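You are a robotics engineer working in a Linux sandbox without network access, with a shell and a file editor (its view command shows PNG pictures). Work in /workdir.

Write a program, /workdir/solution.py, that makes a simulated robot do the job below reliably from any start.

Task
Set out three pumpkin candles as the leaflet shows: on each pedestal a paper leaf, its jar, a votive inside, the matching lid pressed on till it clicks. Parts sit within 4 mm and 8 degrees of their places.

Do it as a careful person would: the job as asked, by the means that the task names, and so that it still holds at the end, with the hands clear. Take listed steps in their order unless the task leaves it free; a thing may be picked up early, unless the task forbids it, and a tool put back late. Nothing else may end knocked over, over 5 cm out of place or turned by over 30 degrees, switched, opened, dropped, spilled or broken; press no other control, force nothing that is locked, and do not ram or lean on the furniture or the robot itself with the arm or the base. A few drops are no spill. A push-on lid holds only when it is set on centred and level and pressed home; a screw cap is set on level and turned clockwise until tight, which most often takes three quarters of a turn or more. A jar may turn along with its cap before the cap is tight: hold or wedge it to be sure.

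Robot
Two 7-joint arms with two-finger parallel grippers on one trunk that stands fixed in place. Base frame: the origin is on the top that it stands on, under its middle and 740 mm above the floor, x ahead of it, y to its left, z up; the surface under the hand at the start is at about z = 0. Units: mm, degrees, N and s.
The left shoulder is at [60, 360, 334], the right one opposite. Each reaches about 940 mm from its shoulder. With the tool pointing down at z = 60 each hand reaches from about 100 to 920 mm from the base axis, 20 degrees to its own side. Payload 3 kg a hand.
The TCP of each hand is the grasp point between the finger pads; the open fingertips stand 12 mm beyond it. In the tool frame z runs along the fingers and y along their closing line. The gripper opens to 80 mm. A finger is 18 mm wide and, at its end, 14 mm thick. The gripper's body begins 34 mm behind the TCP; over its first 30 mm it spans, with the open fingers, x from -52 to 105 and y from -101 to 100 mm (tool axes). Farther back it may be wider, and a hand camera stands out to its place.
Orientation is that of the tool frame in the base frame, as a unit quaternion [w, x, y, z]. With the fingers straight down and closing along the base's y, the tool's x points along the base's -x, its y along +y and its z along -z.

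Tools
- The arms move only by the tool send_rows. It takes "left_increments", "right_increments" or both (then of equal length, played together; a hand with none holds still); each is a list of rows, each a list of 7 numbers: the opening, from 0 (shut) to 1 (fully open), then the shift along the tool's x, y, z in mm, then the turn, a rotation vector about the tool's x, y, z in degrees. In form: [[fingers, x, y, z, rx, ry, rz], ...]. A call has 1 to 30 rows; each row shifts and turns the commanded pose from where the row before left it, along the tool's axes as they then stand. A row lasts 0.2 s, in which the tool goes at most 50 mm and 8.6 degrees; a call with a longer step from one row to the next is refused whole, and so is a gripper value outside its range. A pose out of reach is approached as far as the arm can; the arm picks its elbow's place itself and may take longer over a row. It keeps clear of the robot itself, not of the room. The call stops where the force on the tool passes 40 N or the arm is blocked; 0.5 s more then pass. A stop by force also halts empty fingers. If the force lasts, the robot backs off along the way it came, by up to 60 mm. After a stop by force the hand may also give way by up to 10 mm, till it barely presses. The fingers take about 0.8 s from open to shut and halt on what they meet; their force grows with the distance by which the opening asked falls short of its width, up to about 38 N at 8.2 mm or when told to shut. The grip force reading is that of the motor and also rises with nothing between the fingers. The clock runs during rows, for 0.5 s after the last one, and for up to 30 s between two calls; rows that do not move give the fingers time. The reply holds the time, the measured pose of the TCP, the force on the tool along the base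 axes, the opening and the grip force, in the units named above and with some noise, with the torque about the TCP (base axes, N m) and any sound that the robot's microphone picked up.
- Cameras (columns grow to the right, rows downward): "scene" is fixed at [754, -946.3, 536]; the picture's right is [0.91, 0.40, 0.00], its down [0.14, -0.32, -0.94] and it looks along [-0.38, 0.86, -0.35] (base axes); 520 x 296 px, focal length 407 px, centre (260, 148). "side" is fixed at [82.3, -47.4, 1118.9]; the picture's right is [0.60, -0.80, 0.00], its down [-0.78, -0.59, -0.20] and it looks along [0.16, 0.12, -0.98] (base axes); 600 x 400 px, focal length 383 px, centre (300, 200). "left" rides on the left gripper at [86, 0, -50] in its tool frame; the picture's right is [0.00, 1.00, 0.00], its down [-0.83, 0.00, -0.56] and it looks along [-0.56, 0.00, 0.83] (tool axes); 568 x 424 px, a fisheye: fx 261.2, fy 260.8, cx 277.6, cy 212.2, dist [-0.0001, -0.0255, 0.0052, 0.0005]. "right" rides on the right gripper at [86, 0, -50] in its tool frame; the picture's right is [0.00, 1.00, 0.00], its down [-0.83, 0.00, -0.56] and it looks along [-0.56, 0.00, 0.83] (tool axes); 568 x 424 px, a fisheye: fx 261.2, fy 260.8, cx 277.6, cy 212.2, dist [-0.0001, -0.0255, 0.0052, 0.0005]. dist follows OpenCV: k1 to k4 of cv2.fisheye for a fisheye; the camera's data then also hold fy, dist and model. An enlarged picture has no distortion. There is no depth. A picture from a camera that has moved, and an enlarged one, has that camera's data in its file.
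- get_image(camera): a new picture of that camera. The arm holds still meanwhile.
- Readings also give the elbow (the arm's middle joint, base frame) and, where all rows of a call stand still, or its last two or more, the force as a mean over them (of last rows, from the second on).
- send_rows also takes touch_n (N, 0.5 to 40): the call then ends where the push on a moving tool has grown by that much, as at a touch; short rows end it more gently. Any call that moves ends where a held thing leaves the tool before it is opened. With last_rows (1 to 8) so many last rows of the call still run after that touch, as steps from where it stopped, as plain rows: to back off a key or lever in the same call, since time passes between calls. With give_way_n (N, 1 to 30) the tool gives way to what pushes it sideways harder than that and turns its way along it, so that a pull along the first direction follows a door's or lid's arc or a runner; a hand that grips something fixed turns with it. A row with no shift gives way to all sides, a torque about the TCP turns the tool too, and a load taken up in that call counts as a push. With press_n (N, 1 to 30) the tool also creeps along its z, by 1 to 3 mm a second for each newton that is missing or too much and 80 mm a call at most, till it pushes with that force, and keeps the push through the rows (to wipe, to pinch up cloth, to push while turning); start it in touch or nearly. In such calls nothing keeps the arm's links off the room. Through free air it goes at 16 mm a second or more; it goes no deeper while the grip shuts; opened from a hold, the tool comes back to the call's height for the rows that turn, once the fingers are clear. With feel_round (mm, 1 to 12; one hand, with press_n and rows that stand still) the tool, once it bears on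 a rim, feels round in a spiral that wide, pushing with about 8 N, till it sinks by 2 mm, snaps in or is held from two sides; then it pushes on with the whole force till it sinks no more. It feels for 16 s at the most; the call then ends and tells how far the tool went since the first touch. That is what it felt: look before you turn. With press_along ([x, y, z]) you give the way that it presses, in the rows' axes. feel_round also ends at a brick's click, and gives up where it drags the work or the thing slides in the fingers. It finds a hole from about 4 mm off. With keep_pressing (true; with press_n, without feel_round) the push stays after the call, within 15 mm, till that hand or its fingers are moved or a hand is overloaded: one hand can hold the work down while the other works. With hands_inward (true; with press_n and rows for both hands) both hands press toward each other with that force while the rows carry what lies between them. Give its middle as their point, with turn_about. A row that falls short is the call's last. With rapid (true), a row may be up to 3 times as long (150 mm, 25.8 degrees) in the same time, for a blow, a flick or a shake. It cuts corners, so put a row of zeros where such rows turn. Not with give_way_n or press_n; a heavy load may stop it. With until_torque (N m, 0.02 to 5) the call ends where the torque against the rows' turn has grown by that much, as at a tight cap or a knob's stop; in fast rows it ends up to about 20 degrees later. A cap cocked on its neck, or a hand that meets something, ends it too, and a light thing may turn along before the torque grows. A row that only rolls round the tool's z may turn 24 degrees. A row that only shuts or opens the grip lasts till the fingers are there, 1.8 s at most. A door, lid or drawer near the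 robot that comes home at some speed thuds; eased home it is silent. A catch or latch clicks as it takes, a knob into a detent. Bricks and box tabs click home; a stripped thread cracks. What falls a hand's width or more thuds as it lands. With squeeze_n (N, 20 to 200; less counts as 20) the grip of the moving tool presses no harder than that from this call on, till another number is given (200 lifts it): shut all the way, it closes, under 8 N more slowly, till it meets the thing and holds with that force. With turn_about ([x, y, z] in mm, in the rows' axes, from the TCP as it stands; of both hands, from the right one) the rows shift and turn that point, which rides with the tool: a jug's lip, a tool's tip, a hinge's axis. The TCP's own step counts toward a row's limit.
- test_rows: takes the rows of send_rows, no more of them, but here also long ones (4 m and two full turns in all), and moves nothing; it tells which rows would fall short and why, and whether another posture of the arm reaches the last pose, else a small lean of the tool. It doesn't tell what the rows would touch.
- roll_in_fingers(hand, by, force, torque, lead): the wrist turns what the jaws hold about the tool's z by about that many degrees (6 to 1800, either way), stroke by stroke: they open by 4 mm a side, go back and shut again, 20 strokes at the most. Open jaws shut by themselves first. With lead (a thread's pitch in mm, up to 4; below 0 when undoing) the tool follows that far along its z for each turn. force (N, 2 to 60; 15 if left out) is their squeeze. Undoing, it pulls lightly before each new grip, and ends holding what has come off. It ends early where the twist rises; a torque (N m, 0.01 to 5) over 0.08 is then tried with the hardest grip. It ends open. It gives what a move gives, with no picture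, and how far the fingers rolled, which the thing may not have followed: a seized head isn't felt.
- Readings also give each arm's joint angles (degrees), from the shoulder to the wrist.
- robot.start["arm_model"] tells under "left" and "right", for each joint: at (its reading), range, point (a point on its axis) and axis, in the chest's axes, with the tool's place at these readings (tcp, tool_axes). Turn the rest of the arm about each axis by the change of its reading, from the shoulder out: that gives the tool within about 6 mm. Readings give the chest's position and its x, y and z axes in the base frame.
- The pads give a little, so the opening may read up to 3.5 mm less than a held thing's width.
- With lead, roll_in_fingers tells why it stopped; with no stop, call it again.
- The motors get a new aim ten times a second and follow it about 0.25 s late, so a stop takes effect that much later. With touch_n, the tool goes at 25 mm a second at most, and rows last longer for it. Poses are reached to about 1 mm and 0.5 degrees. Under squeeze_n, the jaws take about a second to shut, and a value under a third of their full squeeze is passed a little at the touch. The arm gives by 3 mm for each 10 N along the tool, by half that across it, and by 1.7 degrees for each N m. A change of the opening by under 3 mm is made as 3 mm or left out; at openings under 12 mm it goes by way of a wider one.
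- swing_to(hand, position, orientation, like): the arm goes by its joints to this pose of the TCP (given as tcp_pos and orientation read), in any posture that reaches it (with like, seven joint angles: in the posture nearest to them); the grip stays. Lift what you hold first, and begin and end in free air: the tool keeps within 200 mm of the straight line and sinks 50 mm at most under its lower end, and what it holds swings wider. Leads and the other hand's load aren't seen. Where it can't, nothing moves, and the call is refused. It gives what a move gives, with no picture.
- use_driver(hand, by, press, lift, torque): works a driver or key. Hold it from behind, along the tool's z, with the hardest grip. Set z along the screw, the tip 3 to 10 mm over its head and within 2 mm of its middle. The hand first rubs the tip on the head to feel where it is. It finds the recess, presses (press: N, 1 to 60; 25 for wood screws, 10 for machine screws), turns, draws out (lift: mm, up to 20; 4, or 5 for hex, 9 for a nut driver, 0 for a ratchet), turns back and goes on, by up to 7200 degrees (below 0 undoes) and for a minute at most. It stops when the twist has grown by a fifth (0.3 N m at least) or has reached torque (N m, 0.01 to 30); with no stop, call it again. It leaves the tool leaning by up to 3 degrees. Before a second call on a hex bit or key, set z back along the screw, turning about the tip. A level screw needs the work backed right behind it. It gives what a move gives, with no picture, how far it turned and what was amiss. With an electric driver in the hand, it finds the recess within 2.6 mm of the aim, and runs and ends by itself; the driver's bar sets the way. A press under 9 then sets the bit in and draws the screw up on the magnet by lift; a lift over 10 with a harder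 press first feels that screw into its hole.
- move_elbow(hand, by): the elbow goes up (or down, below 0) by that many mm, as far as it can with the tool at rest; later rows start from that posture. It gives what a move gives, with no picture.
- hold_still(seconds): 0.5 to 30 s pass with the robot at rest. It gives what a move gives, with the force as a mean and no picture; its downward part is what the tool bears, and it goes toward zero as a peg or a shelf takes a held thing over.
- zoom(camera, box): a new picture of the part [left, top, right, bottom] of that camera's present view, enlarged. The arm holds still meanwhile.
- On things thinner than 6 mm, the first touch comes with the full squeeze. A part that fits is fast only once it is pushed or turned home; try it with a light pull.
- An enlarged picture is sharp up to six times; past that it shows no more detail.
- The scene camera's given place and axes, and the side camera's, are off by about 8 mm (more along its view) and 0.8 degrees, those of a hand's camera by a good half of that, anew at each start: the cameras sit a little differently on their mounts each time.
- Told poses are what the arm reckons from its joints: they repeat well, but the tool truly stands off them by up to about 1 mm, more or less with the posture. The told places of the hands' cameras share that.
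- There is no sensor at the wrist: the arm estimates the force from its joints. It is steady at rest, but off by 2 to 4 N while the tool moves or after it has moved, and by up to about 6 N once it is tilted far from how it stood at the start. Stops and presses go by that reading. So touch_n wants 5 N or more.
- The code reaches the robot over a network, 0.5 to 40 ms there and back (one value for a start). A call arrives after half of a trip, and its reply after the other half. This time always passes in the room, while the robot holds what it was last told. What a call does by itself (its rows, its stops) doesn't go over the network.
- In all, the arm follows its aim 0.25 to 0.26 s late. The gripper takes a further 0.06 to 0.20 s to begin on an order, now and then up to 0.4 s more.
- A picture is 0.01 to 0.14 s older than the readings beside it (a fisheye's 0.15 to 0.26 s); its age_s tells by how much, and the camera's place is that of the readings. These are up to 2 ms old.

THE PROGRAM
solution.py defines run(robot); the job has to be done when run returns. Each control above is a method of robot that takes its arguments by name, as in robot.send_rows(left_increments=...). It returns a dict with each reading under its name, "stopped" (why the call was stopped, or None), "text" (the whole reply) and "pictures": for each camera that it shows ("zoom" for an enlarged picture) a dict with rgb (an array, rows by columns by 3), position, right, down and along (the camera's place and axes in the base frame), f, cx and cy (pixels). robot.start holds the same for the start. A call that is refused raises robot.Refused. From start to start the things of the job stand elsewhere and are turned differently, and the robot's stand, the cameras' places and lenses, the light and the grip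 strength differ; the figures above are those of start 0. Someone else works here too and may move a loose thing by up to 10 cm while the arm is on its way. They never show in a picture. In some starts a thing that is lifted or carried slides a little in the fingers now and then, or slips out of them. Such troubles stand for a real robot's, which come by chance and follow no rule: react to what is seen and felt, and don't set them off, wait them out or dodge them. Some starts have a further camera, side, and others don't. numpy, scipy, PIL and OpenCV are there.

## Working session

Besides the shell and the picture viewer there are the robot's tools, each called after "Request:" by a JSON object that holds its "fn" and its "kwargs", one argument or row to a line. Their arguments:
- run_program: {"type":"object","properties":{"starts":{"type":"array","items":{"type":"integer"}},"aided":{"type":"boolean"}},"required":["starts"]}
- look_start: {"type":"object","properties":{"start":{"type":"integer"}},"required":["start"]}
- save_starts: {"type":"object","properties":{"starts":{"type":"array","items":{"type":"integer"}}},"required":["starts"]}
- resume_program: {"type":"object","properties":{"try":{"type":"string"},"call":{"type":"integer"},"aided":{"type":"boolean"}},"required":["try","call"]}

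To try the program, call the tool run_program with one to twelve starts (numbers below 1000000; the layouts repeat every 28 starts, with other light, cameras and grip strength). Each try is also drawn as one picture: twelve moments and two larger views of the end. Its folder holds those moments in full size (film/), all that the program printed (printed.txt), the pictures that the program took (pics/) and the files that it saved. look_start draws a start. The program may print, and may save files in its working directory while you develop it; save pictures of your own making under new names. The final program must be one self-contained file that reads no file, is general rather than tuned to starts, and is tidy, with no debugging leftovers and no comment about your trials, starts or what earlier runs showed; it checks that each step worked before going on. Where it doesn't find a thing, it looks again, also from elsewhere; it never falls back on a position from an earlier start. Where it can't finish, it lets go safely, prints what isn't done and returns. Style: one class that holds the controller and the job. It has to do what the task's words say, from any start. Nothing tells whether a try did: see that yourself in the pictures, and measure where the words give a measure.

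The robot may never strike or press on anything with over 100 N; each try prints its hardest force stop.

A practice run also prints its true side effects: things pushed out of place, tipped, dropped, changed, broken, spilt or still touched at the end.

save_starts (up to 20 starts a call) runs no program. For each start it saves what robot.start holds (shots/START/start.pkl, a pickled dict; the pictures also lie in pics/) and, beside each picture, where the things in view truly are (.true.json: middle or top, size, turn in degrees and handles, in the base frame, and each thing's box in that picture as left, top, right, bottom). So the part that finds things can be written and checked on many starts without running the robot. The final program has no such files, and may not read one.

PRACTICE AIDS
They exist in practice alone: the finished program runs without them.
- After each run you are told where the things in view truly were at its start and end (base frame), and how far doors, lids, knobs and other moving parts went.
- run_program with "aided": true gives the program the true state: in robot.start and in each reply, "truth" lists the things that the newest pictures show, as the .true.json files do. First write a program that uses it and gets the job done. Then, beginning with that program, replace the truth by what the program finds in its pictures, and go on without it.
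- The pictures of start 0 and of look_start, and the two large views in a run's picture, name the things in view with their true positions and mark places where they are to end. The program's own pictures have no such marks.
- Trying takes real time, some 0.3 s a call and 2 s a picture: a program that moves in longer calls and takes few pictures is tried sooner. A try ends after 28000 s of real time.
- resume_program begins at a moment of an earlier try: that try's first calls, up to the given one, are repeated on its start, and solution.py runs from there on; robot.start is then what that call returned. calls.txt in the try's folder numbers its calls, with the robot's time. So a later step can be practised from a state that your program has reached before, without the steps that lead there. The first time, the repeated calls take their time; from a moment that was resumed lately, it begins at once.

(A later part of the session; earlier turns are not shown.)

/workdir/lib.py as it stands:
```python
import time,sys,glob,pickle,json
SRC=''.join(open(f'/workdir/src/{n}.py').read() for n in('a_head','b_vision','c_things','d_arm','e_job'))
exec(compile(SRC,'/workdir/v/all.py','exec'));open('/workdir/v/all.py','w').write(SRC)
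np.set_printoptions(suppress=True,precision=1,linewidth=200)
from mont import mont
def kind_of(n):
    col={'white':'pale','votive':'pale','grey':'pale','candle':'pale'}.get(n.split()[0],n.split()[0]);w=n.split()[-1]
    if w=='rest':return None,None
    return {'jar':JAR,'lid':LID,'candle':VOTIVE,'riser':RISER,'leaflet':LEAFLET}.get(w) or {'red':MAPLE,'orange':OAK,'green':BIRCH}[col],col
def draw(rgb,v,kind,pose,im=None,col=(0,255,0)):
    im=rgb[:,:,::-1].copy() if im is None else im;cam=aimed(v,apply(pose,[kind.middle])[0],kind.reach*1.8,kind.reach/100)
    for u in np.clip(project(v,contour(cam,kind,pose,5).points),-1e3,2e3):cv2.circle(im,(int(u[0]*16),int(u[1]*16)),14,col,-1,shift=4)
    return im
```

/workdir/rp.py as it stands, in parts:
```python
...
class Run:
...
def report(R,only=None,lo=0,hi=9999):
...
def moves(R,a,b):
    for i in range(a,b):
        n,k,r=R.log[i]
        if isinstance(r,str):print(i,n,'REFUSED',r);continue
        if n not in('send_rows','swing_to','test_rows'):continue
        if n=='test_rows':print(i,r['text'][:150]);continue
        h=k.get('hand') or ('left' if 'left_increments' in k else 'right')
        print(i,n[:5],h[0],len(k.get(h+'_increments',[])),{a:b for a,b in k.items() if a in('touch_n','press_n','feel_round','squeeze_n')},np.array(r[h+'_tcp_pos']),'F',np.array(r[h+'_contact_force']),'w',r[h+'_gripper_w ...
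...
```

Request:
{"fn": "run_program", "kwargs": {
  "starts": [216,228,221,224,215,205,213,206,201,211],
  "aided": true
}}

```text
start 216: the program ran to its end; ended at 573 s after 438 calls; force stops 0; side effects: none; picture: runs/029_start216/film.png
truly, at the start (base frame, mm): grey candle riser middle [341.0, 187.0, 38.0], turned -90.0 degrees; red maple paper leaf middle [543.0, 497.0, 30.0], turned 10.0 degrees; white pumpkin jar middle [140.0, 179.0, 24.0], turned 21.0 degrees; votive candle middle [184.0, 54.0, 19.0], turned -81.0 degrees; orange oak paper leaf middle [311.0, 596.0, 14.0], turned -180.0 degrees; blue pumpkin jar middle [462.0, 9.0, 24.0], turned 76.0 degrees; votive candle middle [489.0, 184.0, 19.0], turned 41.0 degrees; green birch paper leaf middle [476.0, 342.0, 14.0], turned -81.0 degrees; orange pumpkin jar middle [190.0, 324.0, 24.0], turned -87.0 degrees; votive candle middle [474.0, -127.0, 19.0], turned -124.0 degrees; white jar lid middle [415.0, -208.0, 25.0], turned -33.0 degrees; blue jar lid middle [381.0, -87.0, 25.0], turned -174.0 degrees; orange jar lid middle [146.0, -118.0, 25.0], turned 30.0 degrees; candle leaflet middle [664.0, 92.0, 133.0], turned -88.0 degrees; leaf rest middle [427.0, 478.0, 8.0], turned -92.0 degrees
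truly, at the end (base frame, mm): grey candle riser middle [341.0, 187.0, 38.0], turned -90.0 degrees; red maple paper leaf middle [336.0, 323.0, 54.0], turned 165.0 degrees; white pumpkin jar middle [339.0, 324.0, 65.0], turned 20.0 degrees; votive candle middle [342.0, 50.0, 82.0], turned -100.0 degrees; orange oak paper leaf middle [340.0, 187.0, 89.0], turned -170.0 degrees; blue pumpkin jar middle [341.0, 188.0, 100.0], turned 91.0 degrees; votive candle middle [339.0, 323.0, 66.0], turned 111.0 degrees; green birch paper leaf middle [338.0, 51.0, 70.0], turned -161.0 degrees; orange pumpkin jar middle [342.0, 51.0, 81.0], turned 159.0 degrees; votive candle middle [342.0, 187.0, 101.0], turned -86.0 degrees; white jar lid middle [339.0, 324.0, 107.0], turned -89.0 degrees; blue jar lid middle [341.0, 188.0, 142.0], turned -90.0 degrees; orange jar lid middle [342.0, 51.0, 123.0], turned -88.0 degrees
orange jar: the fingers did not close on it
orange jar: the fingers did not close on it
All three candles are set out.

start 228: the program ran to its end; ended at 522 s after 408 calls; force stops 0; side effects: none; picture: runs/029_start228/film.png
truly, at the start (base frame, mm): grey candle riser middle [335.0, 156.0, 38.0], turned -88.0 degrees; red maple paper leaf middle [521.0, 489.0, 23.0], turned -81.0 degrees; white pumpkin jar middle [194.0, 316.0, 29.0], turned -70.0 degrees; votive candle middle [332.0, -124.0, 19.0], turned -72.0 degrees; orange oak paper leaf middle [113.0, 518.0, 24.0], turned -63.0 degrees; blue pumpkin jar middle [172.0, 196.0, 24.0], turned -48.0 degrees; votive candle middle [144.0, -40.0, 19.0], turned 28.0 degrees; green birch paper leaf middle [350.0, 482.0, 26.0], turned -105.0 degrees; orange pumpkin jar middle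 [202.0, 88.0, 24.0], turned 112.0 degrees; votive candle middle [241.0, -271.0, 19.0], turned 112.0 degrees; white jar lid middle [409.0, -205.0, 25.0], turned -34.0 degrees; blue jar lid middle [454.0, 37.0, 25.0], turned -39.0 degrees; orange jar lid middle [586.0, -223.0, 25.0], turned 161.0 degrees; candle leaflet middle [641.0, 156.0, 133.0], turned -101.0 degrees
truly, at the end (base frame, mm): grey candle riser middle [336.0, 156.0, 38.0], turned -88.0 degrees; red maple paper leaf middle [326.0, 293.0, 54.0], turned 167.0 degrees; white pumpkin jar middle [330.0, 292.0, 65.0], turned 95.0 degrees; votive candle middle [333.0, 155.0, 101.0], turned -24.0 degrees; orange oak paper leaf middle [334.0, 158.0, 89.0], turned -168.0 degrees; blue pumpkin jar middle [334.0, 156.0, 100.0], turned -14.0 degrees; votive candle middle [330.0, 291.0, 66.0], turned 28.0 degrees; green birch paper leaf middle [336.0, 20.0, 70.0], turned -158.0 degrees; orange pumpkin jar middle [340.0, 21.0, 81.0], turned 168.0 degrees; votive candle middle [340.0, 21.0, 82.0], turned 150.0 degrees; white jar lid middle [330.0, 292.0, 107.0], turned -87.0 degrees; blue jar lid middle [334.0, 156.0, 142.0], turned -87.0 degrees; orange jar lid middle [340.0, 21.0, 123.0], turned -86.0 degrees
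white jar: no grip reaches it
white jar: the white jar is not where it was
All three candles are set out.

start 221: the program ran to its end; ended at 536 s after 430 calls; force stops 0; side effects: none; picture: runs/029_start221/film.png
truly, at the start (base frame, mm): grey candle riser middle [353.0, 203.0, 38.0], turned -87.0 degrees; red maple paper leaf middle [563.0, 531.0, 30.0], turned -174.0 degrees; white pumpkin jar middle [187.0, 308.0, 24.0], turned -128.0 degrees; votive candle middle [538.0, -96.0, 19.0], turned 90.0 degrees; orange oak paper leaf middle [213.0, 459.0, 14.0], turned -81.0 degrees; blue pumpkin jar middle [485.0, 211.0, 24.0], turned 45.0 degrees; votive candle middle [479.0, 9.0, 19.0], turned -129.0 degrees; green birch paper leaf middle [410.0, 527.0, 30.0], turned -90.0 degrees; orange pumpkin jar middle [501.0, 338.0, 24.0], turned -86.0 degrees; votive candle middle [367.0, -326.0, 19.0], turned 86.0 degrees; white jar lid middle [211.0, 203.0, 25.0], turned -179.0 degrees; blue jar lid middle [324.0, -60.0, 25.0], turned 14.0 degrees; orange jar lid middle [231.0, -95.0, 25.0], turned -170.0 degrees; candle leaflet middle [666.0, 166.0, 133.0], turned -87.0 degrees
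truly, at the end (base frame, mm): grey candle riser middle [353.0, 203.0, 38.0], turned -87.0 degrees; red maple paper leaf middle [342.0, 338.0, 54.0], turned 168.0 degrees; white pumpkin jar middle [345.0, 339.0, 65.0], turned -86.0 degrees; votive candle middle [346.0, 338.0, 66.0], turned 126.0 degrees; orange oak paper leaf middle [353.0, 203.0, 89.0], turned -167.0 degrees; blue pumpkin jar middle [353.0, 202.0, 100.0], turned -13.0 degrees; votive candle middle [361.0, 67.0, 82.0], turned -130.0 degrees; green birch paper leaf middle [356.0, 66.0, 70.0], turned -157.0 degrees; orange pumpkin jar middle [362.0, 69.0, 81.0], turned -153.0 degrees; votive candle middle [354.0, 203.0, 101.0], turned -134.0 degrees; white jar lid middle [345.0, 339.0, 107.0], turned -86.0 degrees; blue jar lid middle [353.0, 202.0, 142.0], turned -86.0 degrees; orange jar lid middle [362.0, 69.0, 123.0], turned -86.0 degrees
All three candles are set out.

start 224: the program ran to its end; ended at 566 s after 457 calls; force stops 0; side effects: none; picture: runs/029_start224/film.png
truly, at the start (base frame, mm): grey candle riser middle [307.0, 115.0, 38.0], turned -82.0 degrees; red maple paper leaf middle [457.0, 587.0, 25.0], turned 130.0 degrees; white pumpkin jar middle [160.0, 246.0, 24.0], turned 56.0 degrees; votive candle middle [123.0, 124.0, 19.0], turned 7.0 degrees; orange oak paper leaf middle [89.0, 584.0, 23.0], turned 135.0 degrees; blue pumpkin jar middle [526.0, -145.0, 24.0], turned 133.0 degrees; votive candle middle [156.0, -117.0, 19.0], turned -82.0 degrees; green birch paper leaf middle [210.0, 399.0, 14.0], turned -90.0 degrees; orange pumpkin jar middle [431.0, 440.0, 24.0], turned 61.0 degrees; votive candle middle [296.0, -121.0, 19.0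], turned 30.0 degrees; white jar lid middle [491.0, 211.0, 25.0], turned 132.0 degrees; blue jar lid middle [628.0, -141.0, 25.0], turned 16.0 degrees; orange jar lid middle [473.0, -10.0, 25.0], turned 5.0 degrees; candle leaflet middle [660.0, 176.0, 133.0], turned -94.0 degrees; leaf rest middle [279.0, 527.0, 8.0], turned -88.0 degrees
truly, at the end (base frame, mm): grey candle riser middle [307.0, 115.0, 38.0], turned -82.0 degrees; red maple paper leaf middle [284.0, 250.0, 54.0], turned 173.0 degrees; white pumpkin jar middle [288.0, 249.0, 65.0], turned 136.0 degrees; votive candle middle [308.0, 115.0, 101.0], turned -6.0 degrees; orange oak paper leaf middle [307.0, 115.0, 89.0], turned -161.0 degrees; blue pumpkin jar middle [308.0, 116.0, 100.0], turned 172.0 degrees; votive candle middle [288.0, 249.0, 66.0], turned -90.0 degrees; green birch paper leaf middle [321.0, -20.0, 70.0], turned -151.0 degrees; orange pumpkin jar middle [328.0, -17.0, 81.0], turned -8.0 degrees; votive candle middle [327.0, -16.0, 82.0], turned 30.0 degrees; white jar lid middle [288.0, 249.0, 107.0], turned -81.0 degrees; blue jar lid middle [308.0, 116.0, 142.0], turned -79.0 degrees; orange jar lid middle [328.0, -17.0, 123.0], turned -81.0 degrees
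All three candles are set out.

start 215: the program ran to its end; ended at 818 s after 624 calls; force stops 0; side effects: none; picture: runs/029_start215/film.png
truly, at the start (base frame, mm): grey candle riser middle [217.0, 241.0, 38.0], turned -87.0 degrees; red maple paper leaf middle [517.0, 612.0, 24.0], turned 145.0 degrees; white pumpkin jar middle [132.0, -129.0, 24.0], turned 64.0 degrees; votive candle middle [416.0, -189.0, 19.0], turned -120.0 degrees; orange oak paper leaf middle [106.0, 518.0, 22.0], turned -9.0 degrees; blue pumpkin jar middle [364.0, 301.0, 24.0], turned 113.0 degrees; votive candle middle [415.0, -53.0, 19.0], turned 84.0 degrees; green birch paper leaf middle [319.0, 584.0, 26.0], turned 96.0 degrees; orange pumpkin jar middle [63.0, 208.0, 24.0], turned 177.0 degrees; votive candle middle [79.0, 50.0, 19.0], turned -99.0 degrees; white jar lid middle [333.0, -86.0, 25.0], turned 55.0 degrees; blue jar lid middle [179.0, -234.0, 25.0], turned 137.0 degrees; orange jar lid middle [360.0, 77.0, 25.0], turned 40.0 degrees; candle leaflet middle [556.0, 217.0, 133.0], turned -89.0 degrees; leaf rest middle [329.0, 539.0, 8.0], turned -80.0 degrees
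truly, at the end (base frame, mm): grey candle riser middle [217.0, 241.0, 38.0], turned -87.0 degrees; red maple paper leaf middle [208.0, 378.0, 54.0], turned 164.0 degrees; white pumpkin jar middle [209.0, 376.0, 65.0], turned -50.0 degrees; votive candle middle [224.0, 106.0, 82.0], turned -63.0 degrees; orange oak paper leaf middle [216.0, 242.0, 89.0], turned -167.0 degrees; blue pumpkin jar middle [217.0, 241.0, 100.0], turned -157.0 degrees; votive candle middle [217.0, 241.0, 101.0], turned -153.0 degrees; green birch paper leaf middle [220.0, 104.0, 70.0], turned -157.0 degrees; orange pumpkin jar middle [224.0, 107.0, 81.0], turned -14.0 degrees; votive candle middle [210.0, 377.0, 66.0], turned -166.0 degrees; white jar lid middle [209.0, 376.0, 107.0], turned -87.0 degrees; blue jar lid middle [217.0, 241.0, 142.0], turned -85.0 degrees; orange jar lid middle [224.0, 107.0, 123.0], turned -87.0 degrees
red leaf: it sits 2.7 mm and 5 degrees off
orange leaf: the way down is not clear
orange jar: it sits 3.0 mm and 1 degrees off
All three candles are set out.

start 205: the program ran to its end; ended at 581 s after 466 calls; force stops 0; side effects: none; picture: runs/029_start205/film.png
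truly, at the start (base frame, mm): grey candle riser middle [297.0, 199.0, 38.0], turned -94.0 degrees; red maple paper leaf middle [536.0, 613.0, 23.0], turned 111.0 degrees; white pumpkin jar middle [267.0, 446.0, 24.0], turned 37.0 degrees; votive candle middle [453.0, -227.0, 19.0], turned 103.0 degrees; orange oak paper leaf middle [157.0, 690.0, 24.0], turned 94.0 degrees; blue pumpkin jar middle [272.0, -187.0, 24.0], turned -170.0 degrees; votive candle middle [419.0, 56.0, 19.0], turned -47.0 degrees; green birch paper leaf middle [318.0, 693.0, 14.0], turned -65.0 degrees; orange pumpkin jar middle [44.0, 196.0, 24.0], turned -41.0 degrees; votive candle middle [409.0, 198.0, 19.0], turned 16.0 degrees; white jar lid middle [37.0, 100.0, 25.0], turned -129.0 degrees; blue jar lid middle [396.0, -99.0, 25.0], turned -164.0 degrees; orange jar lid middle [291.0, -67.0, 25.0], turned 149.0 degrees; candle leaflet middle [597.0, 219.0, 133.0], turned -96.0 degrees; leaf rest middle [331.0, 600.0, 8.0], turned -98.0 degrees
truly, at the end (base frame, mm): grey candle riser middle [297.0, 199.0, 38.0], turned -94.0 degrees; red maple paper leaf middle [303.0, 336.0, 54.0], turned 161.0 degrees; white pumpkin jar middle [306.0, 334.0, 65.0], turned -19.0 degrees; orange oak paper leaf middle [296.0, 200.0, 89.0], turned -174.0 degrees; blue pumpkin jar middle [297.0, 200.0, 100.0], turned -55.0 degrees; votive candle middle [298.0, 198.0, 101.0], turned -38.0 degrees; green birch paper leaf middle [281.0, 64.0, 70.0], turned -164.0 degrees; orange pumpkin jar middle [287.0, 66.0, 81.0], turned -130.0 degrees; votive candle middle [307.0, 333.0, 66.0], turned -32.0 degrees; white jar lid middle [306.0, 334.0, 107.0], turned -93.0 degrees; blue jar lid middle [297.0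, 200.0, 142.0], turned -93.0 degrees; orange jar lid middle [287.0, 66.0, 123.0], turned -94.0 degrees
orange lid: it slipped out of the fingers
All three candles are set out.

start 213: the program ran to its end; ended at 559 s after 435 calls; force stops 0; side effects: none; picture: runs/029_start213/film.png
truly, at the start (base frame, mm): grey candle riser middle [351.0, 273.0, 38.0], turned -90.0 degrees; red maple paper leaf middle [559.0, 636.0, 21.0], turned 13.0 degrees; white pumpkin jar middle [495.0, 217.0, 24.0], turned -126.0 degrees; votive candle middle [396.0, -195.0, 19.0], turned -147.0 degrees; orange oak paper leaf middle [235.0, 698.0, 22.0], turned 94.0 degrees; blue pumpkin jar middle [96.0, 197.0, 24.0], turned -157.0 degrees; votive candle middle [473.0, 105.0, 19.0], turned 122.0 degrees; green birch paper leaf middle [349.0, 592.0, 30.0], turned -96.0 degrees; orange pumpkin jar middle [202.0, 276.0, 24.0], turned 73.0 degrees; votive candle middle [502.0, -38.0, 19.0], turned 169.0 degrees; white jar lid middle [192.0, 25.0, 25.0], turned 6.0 degrees; blue jar lid middle [395.0, -105.0, 25.0], turned 12.0 degrees; orange jar lid middle [210.0, -130.0, 25.0], turned -103.0 degrees; candle leaflet middle [666.0, 220.0, 133.0], turned -88.0 degrees; leaf rest middle [353.0, 596.0, 8.0], turned -98.0 degrees
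truly, at the end (base frame, mm): grey candle riser middle [351.0, 273.0, 38.0], turned -90.0 degrees; red maple paper leaf middle [348.0, 410.0, 54.0], turned 164.0 degrees; white pumpkin jar middle [353.0, 408.0, 65.0], turned -89.0 degrees; votive candle middle [353.0, 408.0, 66.0], turned -27.0 degrees; orange oak paper leaf middle [350.0, 274.0, 89.0], turned -170.0 degrees; blue pumpkin jar middle [351.0, 275.0, 100.0], turned -162.0 degrees; votive candle middle [350.0, 276.0, 101.0], turned 154.0 degrees; green birch paper leaf middle [345.0, 137.0, 70.0], turned -161.0 degrees; orange pumpkin jar middle [350.0, 139.0, 81.0], turned 130.0 degrees; votive candle middle [351.0, 137.0, 82.0], turned -173.0 degrees; white jar lid middle [353.0, 408.0, 107.0], turned -90.0 degrees; blue jar lid middle [351.0, 275.0, 142.0], turned -89.0 degrees; orange jar lid middle [350.0, 139.0, 123.0], turned -90.0 degrees
votive for the white jar: it slipped out of the fingers
All three candles are set out.

start 206: the program ran to its end; ended at 730 s after 573 calls; force stops 0; side effects: none; picture: runs/029_start206/film.png
truly, at the start (base frame, mm): grey candle riser middle [323.0, -106.0, 38.0], turned -89.0 degrees; red maple paper leaf middle [383.0, 204.0, 30.0], turned -82.0 degrees; white pumpkin jar middle [192.0, -345.0, 24.0], turned -109.0 degrees; votive candle middle [172.0, -168.0, 19.0], turned -25.0 degrees; orange oak paper leaf middle [57.0, 200.0, 25.0], turned -120.0 degrees; blue pumpkin jar middle [145.0, -69.0, 24.0], turned -135.0 degrees; votive candle middle [530.0, -390.0, 19.0], turned 130.0 degrees; green birch paper leaf middle [250.0, 193.0, 30.0], turned -84.0 degrees; orange pumpkin jar middle [101.0, 21.0, 24.0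], turned -179.0 degrees; votive candle middle [450.0, -551.0, 19.0], turned 19.0 degrees; white jar lid middle [131.0, -480.0, 25.0], turned -164.0 degrees; blue jar lid middle [333.0, -557.0, 25.0], turned -106.0 degrees; orange jar lid middle [350.0, -423.0, 25.0], turned 55.0 degrees; candle leaflet middle [679.0, -110.0, 133.0], turned -91.0 degrees
truly, at the end (base frame, mm): grey candle riser middle [323.0, -106.0, 38.0], turned -89.0 degrees; red maple paper leaf middle [318.0, 30.0, 54.0], turned 165.0 degrees; white pumpkin jar middle [321.0, 29.0, 65.0], turned -52.0 degrees; votive candle middle [324.0, -105.0, 101.0], turned -11.0 degrees; orange oak paper leaf middle [323.0, -105.0, 89.0], turned -169.0 degrees; blue pumpkin jar middle [323.0, -106.0, 100.0], turned -89.0 degrees; votive candle middle [321.0, 29.0, 66.0], turned -170.0 degrees; green birch paper leaf middle [321.0, -243.0, 70.0], turned -159.0 degrees; orange pumpkin jar middle [324.0, -241.0, 81.0], turned 128.0 degrees; votive candle middle [323.0, -241.0, 82.0], turned 47.0 degrees; white jar lid middle [321.0, 29.0, 107.0], turned -90.0 degrees; blue jar lid middle [323.0, -106.0, 142.0], turned -88.0 degrees; orange jar lid middle [324.0, -241.0, 123.0], turned -89.0 degrees
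orange leaf: the way down is not clear
orange leaf: no clear route
orange leaf: the way down is not clear
votive for the white jar: the fingers did not close on it
votive for the white jar: the votive for the white jar is not where it was
votive for the white jar: it slipped out of the fingers
All three candles are set out.

start 201: the program ran to its end; ended at 494 s after 397 calls; force stops 0; side effects: none; picture: runs/029_start201/film.png
truly, at the start (base frame, mm): grey candle riser middle [434.0, 125.0, 38.0], turned -82.0 degrees; red maple paper leaf middle [476.0, 525.0, 25.0], turned 99.0 degrees; white pumpkin jar middle [237.0, 307.0, 24.0], turned -51.0 degrees; votive candle middle [409.0, -135.0, 19.0], turned 2.0 degrees; orange oak paper leaf middle [144.0, 562.0, 30.0], turned -83.0 degrees; blue pumpkin jar middle [263.0, 181.0, 24.0], turned -118.0 degrees; votive candle middle [291.0, 23.0, 19.0], turned 153.0 degrees; green birch paper leaf middle [298.0, 496.0, 30.0], turned -91.0 degrees; orange pumpkin jar middle [166.0, 174.0, 24.0], turned -24.0 degrees; votive candle middle [373.0, -215.0, 19.0], turned -145.0 degrees; white jar lid middle [285.0, -186.0, 25.0], turned -36.0 degrees; blue jar lid middle [102.0, -20.0, 25.0], turned -32.0 degrees; orange jar lid middle [587.0, -169.0, 25.0], turned -153.0 degrees; candle leaflet middle [675.0, 201.0, 133.0], turned -87.0 degrees
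truly, at the end (base frame, mm): grey candle riser middle [434.0, 125.0, 38.0], turned -82.0 degrees; red maple paper leaf middle [411.0, 259.0, 54.0], turned 173.0 degrees; white pumpkin jar middle [415.0, 259.0, 65.0], turned -82.0 degrees; votive candle middle [455.0, -9.0, 82.0], turned 14.0 degrees; orange oak paper leaf middle [434.0, 125.0, 89.0], turned -161.0 degrees; blue pumpkin jar middle [434.0, 124.0, 100.0], turned 172.0 degrees; votive candle middle [415.0, 258.0, 66.0], turned -135.0 degrees; green birch paper leaf middle [449.0, -10.0, 70.0], turned -152.0 degrees; orange pumpkin jar middle [455.0, -9.0, 81.0], turned -118.0 degrees; votive candle middle [436.0, 123.0, 101.0], turned -73.0 degrees; white jar lid middle [415.0, 259.0, 107.0], turned -81.0 degrees; blue jar lid middle [434.0, 124.0, 142.0], turned -81.0 degrees; orange jar lid middle [455.0, -9.0, 123.0], turned -81.0 degrees
All three candles are set out.

start 211: the program ran to its end; ended at 629 s after 467 calls; force stops 0; side effects: none; picture: runs/029_start211/film.png
truly, at the start (base frame, mm): grey candle riser middle [241.0, 177.0, 38.0], turned 85.0 degrees; red maple paper leaf middle [383.0, 609.0, 30.0], turned -168.0 degrees; white pumpkin jar middle [48.0, 206.0, 24.0], turned -96.0 degrees; votive candle middle [63.0, 82.0, 19.0], turned -162.0 degrees; orange oak paper leaf middle [70.0, 527.0, 26.0], turned 148.0 degrees; blue pumpkin jar middle [160.0, -185.0, 24.0], turned -102.0 degrees; votive candle middle [397.0, 288.0, 19.0], turned 93.0 degrees; green birch paper leaf middle [232.0, 595.0, 30.0], turned 106.0 degrees; orange pumpkin jar middle [412.0, 405.0, 24.0], turned 116.0 degrees; votive candle middle [378.0, -217.0, 19.0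], turned 158.0 degrees; white jar lid middle [445.0, 158.0, 25.0], turned -7.0 degrees; blue jar lid middle [442.0, -80.0, 25.0], turned -76.0 degrees; orange jar lid middle [369.0, 16.0, 25.0], turned 167.0 degrees; candle leaflet middle [617.0, 234.0, 133.0], turned -85.0 degrees
truly, at the end (base frame, mm): grey candle riser middle [241.0, 177.0, 38.0], turned 85.0 degrees; red maple paper leaf middle [232.0, 43.0, 54.0], turned -20.0 degrees; white pumpkin jar middle [229.0, 43.0, 65.0], turned -58.0 degrees; votive candle middle [252.0, 312.0, 82.0], turned 110.0 degrees; orange oak paper leaf middle [241.0, 178.0, 89.0], turned 5.0 degrees; blue pumpkin jar middle [240.0, 178.0, 100.0], turned -129.0 degrees; votive candle middle [239.0, 178.0, 101.0], turned 91.0 degrees; green birch paper leaf middle [257.0, 313.0, 70.0], turned 15.0 degrees; orange pumpkin jar middle [252.0, 313.0, 81.0], turned -93.0 degrees; votive candle middle [229.0, 43.0, 66.0], turned -165.0 degrees; white jar lid middle [229.0, 43.0, 107.0], turned 86.0 degrees; blue jar lid middle [241.0, 178.0, 142.0], turned 87.0 degrees; orange jar lid middle [252.0, 313.0, 123.0], turned 85.0 degrees
orange jar: the fingers did not close on it
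orange jar: the orange jar is not where it was
All three candles are set out.
```

```bash
cd /workdir && python sc.py 029; cat > t_ev.py <<'E'
from rp import *
R=Run(sys.argv[1]);pat=sys.argv[2]
for e in R.events:
    if e['name'] in('pick','place','drag','nudge') and pat in e.get('error',''):
        a,b=e['before']['n'],e['after']['n'];print('##',e['name'],a,b,e['error']);report(R,None,a,b);moves(R,max(a,b-9),b)
E
python t_ev.py 029_start216 close; python t_ev.py 029_start211 close;python t_ev.py 029_start206 close
```

```text
029_start201 0.7/0 0.4/0 0.4/1 | 1.0/0 2.2/0 2.2/1 | 0.9/1 1.0/2 1.0/1 | t=0
029_start205 1.2/0 0.5/3 0.5/1 | 2.3/0 1.8/0 1.8/0 | 1.1/0 1.0/3 1.0/1 | t=0
029_start206 0.9/1 0.4/1 0.4/1 | 0.3/0 1.4/1 1.4/0 | 1.5/0 0.0/0 0.0/1 | t=0
029_start211 1.8/0 0.5/1 0.5/1 | 0.4/0 1.7/2 1.7/0 | 1.3/0 1.4/2 1.0/2 | t=0
029_start213 1.2/1 2.0/1 2.0/0 | 1.7/1 1.4/4 1.4/0 | 1.2/0 2.0/0 2.0/1 | t=0
029_start215 2.1/4 1.0/1 1.0/0 | 0.4/0 0.8/1 0.8/0 | 1.2/0 0.0/2 0.0/2 | t=0
029_start216 1.5/0 2.8/2 2.8/1 | 1.5/1 1.4/3 1.4/2 | 0.2/0 1.0/1 1.0/0 | t=0
029_start221 0.7/0 1.5/1 1.5/1 | 0.4/0 2.1/6 2.1/1 | 0.9/0 1.0/2 1.0/1 | t=0
029_start224 1.1/0 0.4/2 0.4/1 | 1.1/1 2.8/2 2.8/1 | 0.9/1 1.4/2 1.4/3 | t=0
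029_start228 2.2/0 1.7/3 1.7/1 | 0.8/0 0.7/4 0.7/2 | 2.5/0 2.0/2 2.0/1 | t=0
## pick 51 64 the fingers did not close on it
--
  51 scan      l redlea  -1.8 -0.9 -0.0 y  0.6 t  0/0
  51 scan      l grelea  -1.5 -0.0 -0.0 y  0.4 t  0/0
  51 scan      l oralea  -2.3 -0.9 -0.0 y  0.0 t  0/0
  51 scan      l paljar  -0.8 -2.0  0.0 y -0.1 t  0/0
  51 scan      l orajar  -1.2 -0.8 -0.0 y -1.0 t  0/0
  57 find_at   r orajar   0.4 -0.3 -0.2 y -1.3 t  0/0
--
     !! the fingers did not close on it
57 every row is in reach
58 send_ r 3 {'touch_n': 12} [191.3 323.4  66.5] F [ 0.6 -0.4 -0.1] w 79.9  
59 send_ r 2 {'touch_n': 8} [191.1 323.3  65.4] F [ 1.4  0.  -0.6] w 79.9  
60 send_ r 8 {'touch_n': 8} [191.2 323.4  64.7] F [ 1.4  1.4 -0.1] w 79.9  
61 send_ r 1 {'squeeze_n': 20} [191.1 323.3  64.9] F [ 1.   0.5 -0.5] w 0.0  
62 send_ r 1 {} [191.2 323.3  64.8] F [ 1.   0.5 -0.4] w 79.9  
63 send_ r 4 {} [211.1 308.5 119.9] F [ 1.3  0.3 -1.4] w 79.9  
## pick 64 75 the fingers did not close on it
--
     !! the fingers did not close on it
  68 find_at   r orajar   0.2 -0.1 -0.3 y -0.9 t  0/0
--
     !! the fingers did not close on it
68 every row is in reach
69 send_ r 4 {'touch_n': 12} [191.6 323.1  66.5] F [ 1.5  0.2 -0.8] w 79.9  
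70 send_ r 2 {'touch_n': 8} [191.5 323.3  62.5] F [ 2.4  0.5 -1.4] w 79.9  
71 send_ r 8 {'touch_n': 8} [191.5 323.3  62.6] F [ 2.4  0.5 -1.4] w 79.9  
72 send_ r 1 {'squeeze_n': 20} [191.4 323.3  62.4] F [ 1.7 -0.2 -0.6] w 0.0  
73 send_ r 1 {} [191.  323.1  62.5] F [ 1.  -0.2 -1. ] w 79.9  
74 send_ r 4 {} [211.5 309.4 116.8] F [ 1.1  0.3 -1.1] w 79.9  
## pick 196 209 the fingers did not close on it
--
 196 find_at   l redlea   0.1  0.1  0.1 y  0.3 t  0/0
 202 find_at   r orajar   0.7  0.3  0.0 y -0.3 t  0/0
--
     !! the fingers did not close on it
202 every row is in reach
203 send_ r 3 {'touch_n': 12} [413.4 404.9  64.2] F [-0.6 -0.7  0.6] w 80.0  
204 send_ r 2 {'touch_n': 8} [412.8 405.3  40.8] F [-0.6 -0.6  2.7] w 80.0  
205 send_ r 2 {'touch_n': 8} [412.8 405.2  34.5] F [-0.9 -1.5  2.1] w 80.0  
206 send_ r 1 {'squeeze_n': 20} [413.  405.2  33.7] F [-1.  -0.9  1.5] w 0.0  
207 send_ r 1 {} [413.  405.2  33.7] F [-0.8 -0.9  1.5] w 80.0  
208 send_ r 5 {} [405.6 390.8 121.5] F [ 0.1 -0.7  0.2] w 80.0  
## pick 347 361 the fingers did not close on it
--
 347 find_at   l oralea  -0.1  0.3 -0.2 y -0.2 t  0/0
 354 find_at   r palvot   0.4  0.7 -0.0 y  0.0 t  0/0
--
     !! the fingers did not close on it
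354 every row is in reach
355 send_ r 4 {'touch_n': 12} [ 530.2 -389.3   61.3] F [ 1.3 -0.5 -0.4] w 64.4  
356 send_ r 2 {'touch_n': 8} [ 530.3 -388.9   38. ] F [-1.5 -0.9  0.2] w 64.4  
357 send_ r 2 {'touch_n': 8} [ 530.6 -389.1   31.4] F [-0.4 -2.1 -0.7] w 64.4  
358 send_ r 1 {'squeeze_n': 20} [ 530.7 -389.1   31.2] F [-0.3 -2.  -0.6] w 0.9  
359 send_ r 1 {} [ 530.7 -389.1   31.2] F [-0.4 -2.  -0.7] w 64.0  
360 send_ r 6 {} [ 530.2 -389.1  121.3] F [-0.3  0.4 -2.2] w 64.0  
```

```bash
cd /workdir && python - <<'E'
from rp import *
R=Run('029_start216');moves(R,75,100)
for i in(58,59,60):print([l for l in R.log[i][2]['text'].split('\n') if not l.startswith(('left','right','chest','time'))],[k for k in R.log[i][2] if not k.startswith(('left','right','chest'))],np.round(R.log[i][1]['right_increments'][0],1))
for e in R.events:
    if e['name']=='descend' and e['before']['n']<100:print(e['before']['n'],np.round(e['args'][2][:3],2).tolist())
R=Run('029_start206')
for e in R.events:
    if 'route' in e.get('error','') or 'not clear' in e.get('error',''):print(e['name'],e['before']['n'],e['after']['n'],e['error'],round(e['after']['cpu']-e['before']['cpu']))
moves(R,128,190)
E
```

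```text
75 swing r 0 {} [544.9 -22.8 362.7] F [ 0.2  2.2 -0.1] w 79.9  
76 swing r 0 {} [ 347.4 -360.6  670.4] F [0.5 0.2 0.1] w 79.9  
77 send_ l 1 {} [347.3 360.4 669.9] F [-0.3 -0.4 -0.6] w 79.9  
78 swing l 0 {} [421.6 293.8 350.4] F [ 1.4 -2.6 -1.3] w 79.9  
79 swing l 0 {} [230.1 296.8 100.4] F [ 2.3 -5.5  0. ] w 79.9  
82 every row is in reach
83 send_ l 4 {'touch_n': 12} [193.  328.8  64.2] F [ 2.6 -4.6  1.2] w 79.9  
84 send_ l 2 {'touch_n': 8} [192.8 329.6  40.8] F [ 2.  -3.9  1.9] w 79.9  
85 send_ l 2 {'touch_n': 8} [193.  329.3  34.3] F [ 1.9 -3.5  3.4] w 79.9  
86 send_ l 1 {'squeeze_n': 20} [192.9 329.3  34.3] F [ 1.8 -3.6  3.4] w 58.4  
87 send_ l 5 {} [232.2 301.  100.2] F [ 1.8 -3.2 -0.8] w 58.4  
88 swing l 0 {} [232.2 300.7 150.3] F [ 3.2 -2.8 -0.1] w 58.4  
89 swing l 0 {} [497.7  68.1 154.5] F [-0.8 -2.7 -1.3] w 58.2  
90 swing l 0 {} [ 531.5 -285.5  221.1] F [-2.   1.6 -2.6] w 58.2  
91 swing l 0 {} [ 532.9 -284.8  101.3] F [-0.4  1.6 -3.4] w 58.2  
94 every row is in reach
95 send_ l 4 {'touch_n': 12} [ 580.1 -280.1   63.9] F [-1.3  1.5 -3.2] w 58.2  
96 send_ l 2 {'touch_n': 8} [ 580.4 -279.9   41.1] F [-1.8  1.4 -0.5] w 58.2  
97 send_ l 6 {'touch_n': 6} [ 580.9 -280.1   33.8] F [-1.6  1.1  0.6] w 58.2 stopped in row 6 (left hand): the force on the tool changed by as much as was asked; the commanded pose now lies on the row's line, as far along as the tool got 
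98 send_ l 1 {} [ 580.8 -280.1   33.7] F [-1.5  0.7  0.6] w 79.9  
99 send_ l 6 {} [ 531.6 -284.9   99.2] F [-1.5  2.4 -2. ] w 79.9  
['head pan, tilt: [26.7, 63.9]'] ['stopped', 'text', 'time_s', 'head pan, tilt', 'truth', 'pictures'] [ 1.   0.3 -0.4 19.9  0.  -0.   0.1]
['head pan, tilt: [26.7, 63.9]'] ['stopped', 'text', 'time_s', 'head pan, tilt', 'truth', 'pictures'] [ 1.   4.7  0.1 11.6  0.1  0.1  0.1]
['head pan, tilt: [26.7, 63.9]'] ['stopped', 'text', 'time_s', 'head pan, tilt', 'truth', 'pictures'] [1.  1.5 0.  3.6 0.  0.  0. ]
57 [[0.75, -0.56, -0.34, 190.38], [-0.51, -0.83, 0.23, 323.7], [-0.41, -0.0, -0.91, 34.46]]
68 [[0.76, -0.56, -0.34, 190.21], [-0.51, -0.83, 0.23, 323.91], [-0.41, -0.0, -0.91, 34.35]]
82 [[-0.49, 0.57, -0.66, 192.9], [0.34, 0.82, 0.46, 329.08], [0.8, 0.0, -0.6, 34.05]]
94 [[0.59, 0.11, 0.8, 580.34], [0.07, -0.99, 0.08, -279.88], [0.81, 0.01, -0.59, 34.55]]
advance 128 158 the way down is not clear 8
drag 128 158 the way down is not clear 6
descend 157 158 the way down is not clear 0
advance 158 158 no clear route 16
drag 158 158 no clear route 13
advance 158 196 the way down is not clear 13
drag 158 196 the way down is not clear 10
descend 195 196 the way down is not clear 0
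128 swing r 0 {} [ 424.4 -274.3  441. ] F [-0.2  0.2 -2.9] w 31.4  
129 swing r 0 {} [ 347.2 -360.6  669.8] F [-1.6 -1.6 -0.6] w 31.4  
130 send_ l 1 {} [347.2 359.  669.9] F [-0.2  0.4 -0.5] w 31.0  
131 swing l 0 {} [415.  124.  635.2] F [-0.8  0.3 -1.9] w 31.0  
132 swing l 0 {} [416.1  60.9 467.6] F [-1.2  0.  -1.7] w 31.0  
133 swing l 0 {} [439.2 137.6 406.7] F [-0.9 -0.1 -1.4] w 31.0  
134 swing l 0 {} [421.4 226.5 364. ] F [ 0.  -0.2 -0.9] w 31.0  
135 swing l 0 {} [344.7 184.  359.3] F [ 0.1  0.4 -0.7] w 31.0  
136 swing_to REFUSED it found no way there; nothing moved
137 send_ l 2 {} [335.1 187.7 316.1] F [-0.6 -0.3 -0.5] w 31.0  
138 send_ l 3 {} [319.3 191.6 276.4] F [-0.7 -0.9 -0.6] w 31.0  
139 send_ l 3 {} [300.2 196.  240.4] F [-1.1  0.  -1.2] w 31.0  
140 send_ l 3 {} [276.4 199.4 209.6] F [-0.3  0.5 -1.1] w 31.0  
141 send_ l 3 {} [249.5 203.3 183.2] F [ 0.   0.8 -1.7] w 31.0  
142 swing l 0 {} [ -2.4 167.2  98.5] F [-0.4  1.3 -1.2] w 31.0  
143 swing_to REFUSED it found no way there; nothing moved
144 send_ l 1 {} [ -2.8 174.4  96.9] F [ 0.   0.7 -1.1] w 31.0  
145 send_ l 1 {} [ -2.7 174.3  97. ] F [ 0.1  0.7 -1.1] w 31.0  
146 send_ l 2 {} [ -2.5 174.9  96.9] F [-0.1  0.6 -1. ] w 31.0  
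147 send_ l 3 {} [ -2.5 174.9  96.9] F [-0.2  0.7 -1. ] w 31.0  
148 send_ l 4 {} [ -2.5 174.9  96.9] F [-0.1  0.6 -1.1] w 31.0  
149 swing_to REFUSED it found no way there; nothing moved
150 send_ l 3 {} [ -2.5 174.9  96.9] F [-0.1  0.6 -1. ] w 31.0  
151 send_ l 3 {} [ -2.5 174.9  96.9] F [-0.1  0.6 -1.1] w 31.0  
152 send_ l 4 {} [ -2.5 174.9  96.9] F [-0.1  0.6 -1.1] w 31.0  
153 send_ l 5 {} [ -2.5 174.9  96.9] F [-0.1  0.6 -1.1] w 31.0  
154 send_ l 6 {} [ -0.4 175.3  96.6] F [-0.8  1.4 -1.5] w 31.0  
157 left hand would fall short: row 1, 2, 3, 4, 5, 6, 7, 8 (row 1: the arm would meet the robot's body; short by 12.0 mm and 4.0 degrees; no clear posture
158 swing_to REFUSED it found no way there; nothing moved
159 send_ l 1 {} [ -0.3 175.3  96.6] F [-0.8  1.4 -1.5] w 31.0  
160 send_ l 2 {} [ -0.3 175.3  96.6] F [-0.7  1.4 -1.6] w 31.0  
161 send_ l 3 {} [ -0.3 175.3  96.6] F [-0.8  1.4 -1.6] w 31.0  
162 send_ l 4 {} [ -0.3 175.3  96.6] F [-0.7  1.4 -1.5] w 31.0  
163 send_ l 4 {} [ -0.3 175.3  96.6] F [-0.7  1.4 -1.6] w 31.0  
164 swing_to REFUSED it found no way there; nothing moved
165 send_ l 4 {} [ -0.3 175.3  96.6] F [-0.7  1.5 -1.5] w 31.0  
166 send_ l 4 {} [ -0.3 175.3  96.6] F [-0.7  1.3 -1.5] w 31.0  
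167 send_ l 5 {} [ -0.3 175.3  96.6] F [-0.7  1.5 -1.6] w 31.0  
168 send_ l 5 {} [ -0.3 175.3  96.6] F [-0.7  1.4 -1.5] w 31.0  
169 send_ l 5 {} [ -0.3 175.3  96.6] F [-0.8  1.4 -1.5] w 31.0  
170 swing_to REFUSED it found no way there; nothing moved
171 send_ l 6 {} [ -0.3 175.3  96.6] F [-0.7  1.4 -1.6] w 31.0  
172 send_ l 7 {} [ -0.3 175.3  96.6] F [-0.7  1.4 -1.5] w 31.0  
173 send_ l 8 {} [ -0.3 175.3  96.6] F [-0.7  1.4 -1.5] w 31.0  
174 send_ l 10 {} [ -0.3 175.3  96.6] F [-0.7  1.3 -1.5] w 31.0  
175 send_ l 11 {} [ -0.3 175.3  96.6] F [-0.7  1.4 -1.5] w 31.0  
176 swing l 0 {} [255.8 291.4 232.5] F [ 0.3  0.8 -1.3] w 31.0  
177 swing l 0 {} [283.1 251.7 289.4] F [ 0.5  0.  -1.9] w 31.0  
178 swing l 0 {} [307.2 227.4 359.9] F [-0.1 -0.2 -1.2] w 31.0  
179 swing l 0 {} [392.2 250.5 363. ] F [ 1.  -0.9 -1.3] w 31.0  
180 swing l 0 {} [470.7 266.  479.5] F [-0.8  0.4 -0.9] w 31.0  
181 swing l 0 {} [433.5 283.  561.3] F [ 0.1 -0.4 -1. ] w 31.0  
182 swing l 0 {} [332.7 341.2 666.5] F [-0.2  0.7 -1.2] w 31.0  
183 swing l 0 {} [347.9 360.2 670.5] F [ 1.  -0.3 -0.9] w 31.0  
184 send_ r 1 {} [ 347.4 -359.8  669.8] F [ 0.  -2.1  0.4] w 31.4  
185 swing r 0 {} [ 358.4 -288.3  674.8] F [-0.9 -2.9  0.5] w 31.4  
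186 swing r 0 {} [ 416.4 -141.4  755.3] F [-0.1 -3.4  1.4] w 31.4  
187 swing r 0 {} [364.6  -9.1 671.8] F [-0.1 -3.2  2.6] w 31.4  
188 swing r 0 {} [442.5  17.  528.7] F [-1.1 -3.5  2.4] w 31.4  
189 swing r 0 {} [374.6 160.6 400.1] F [ 0.  -2.5  0.3] w 31.4  
```

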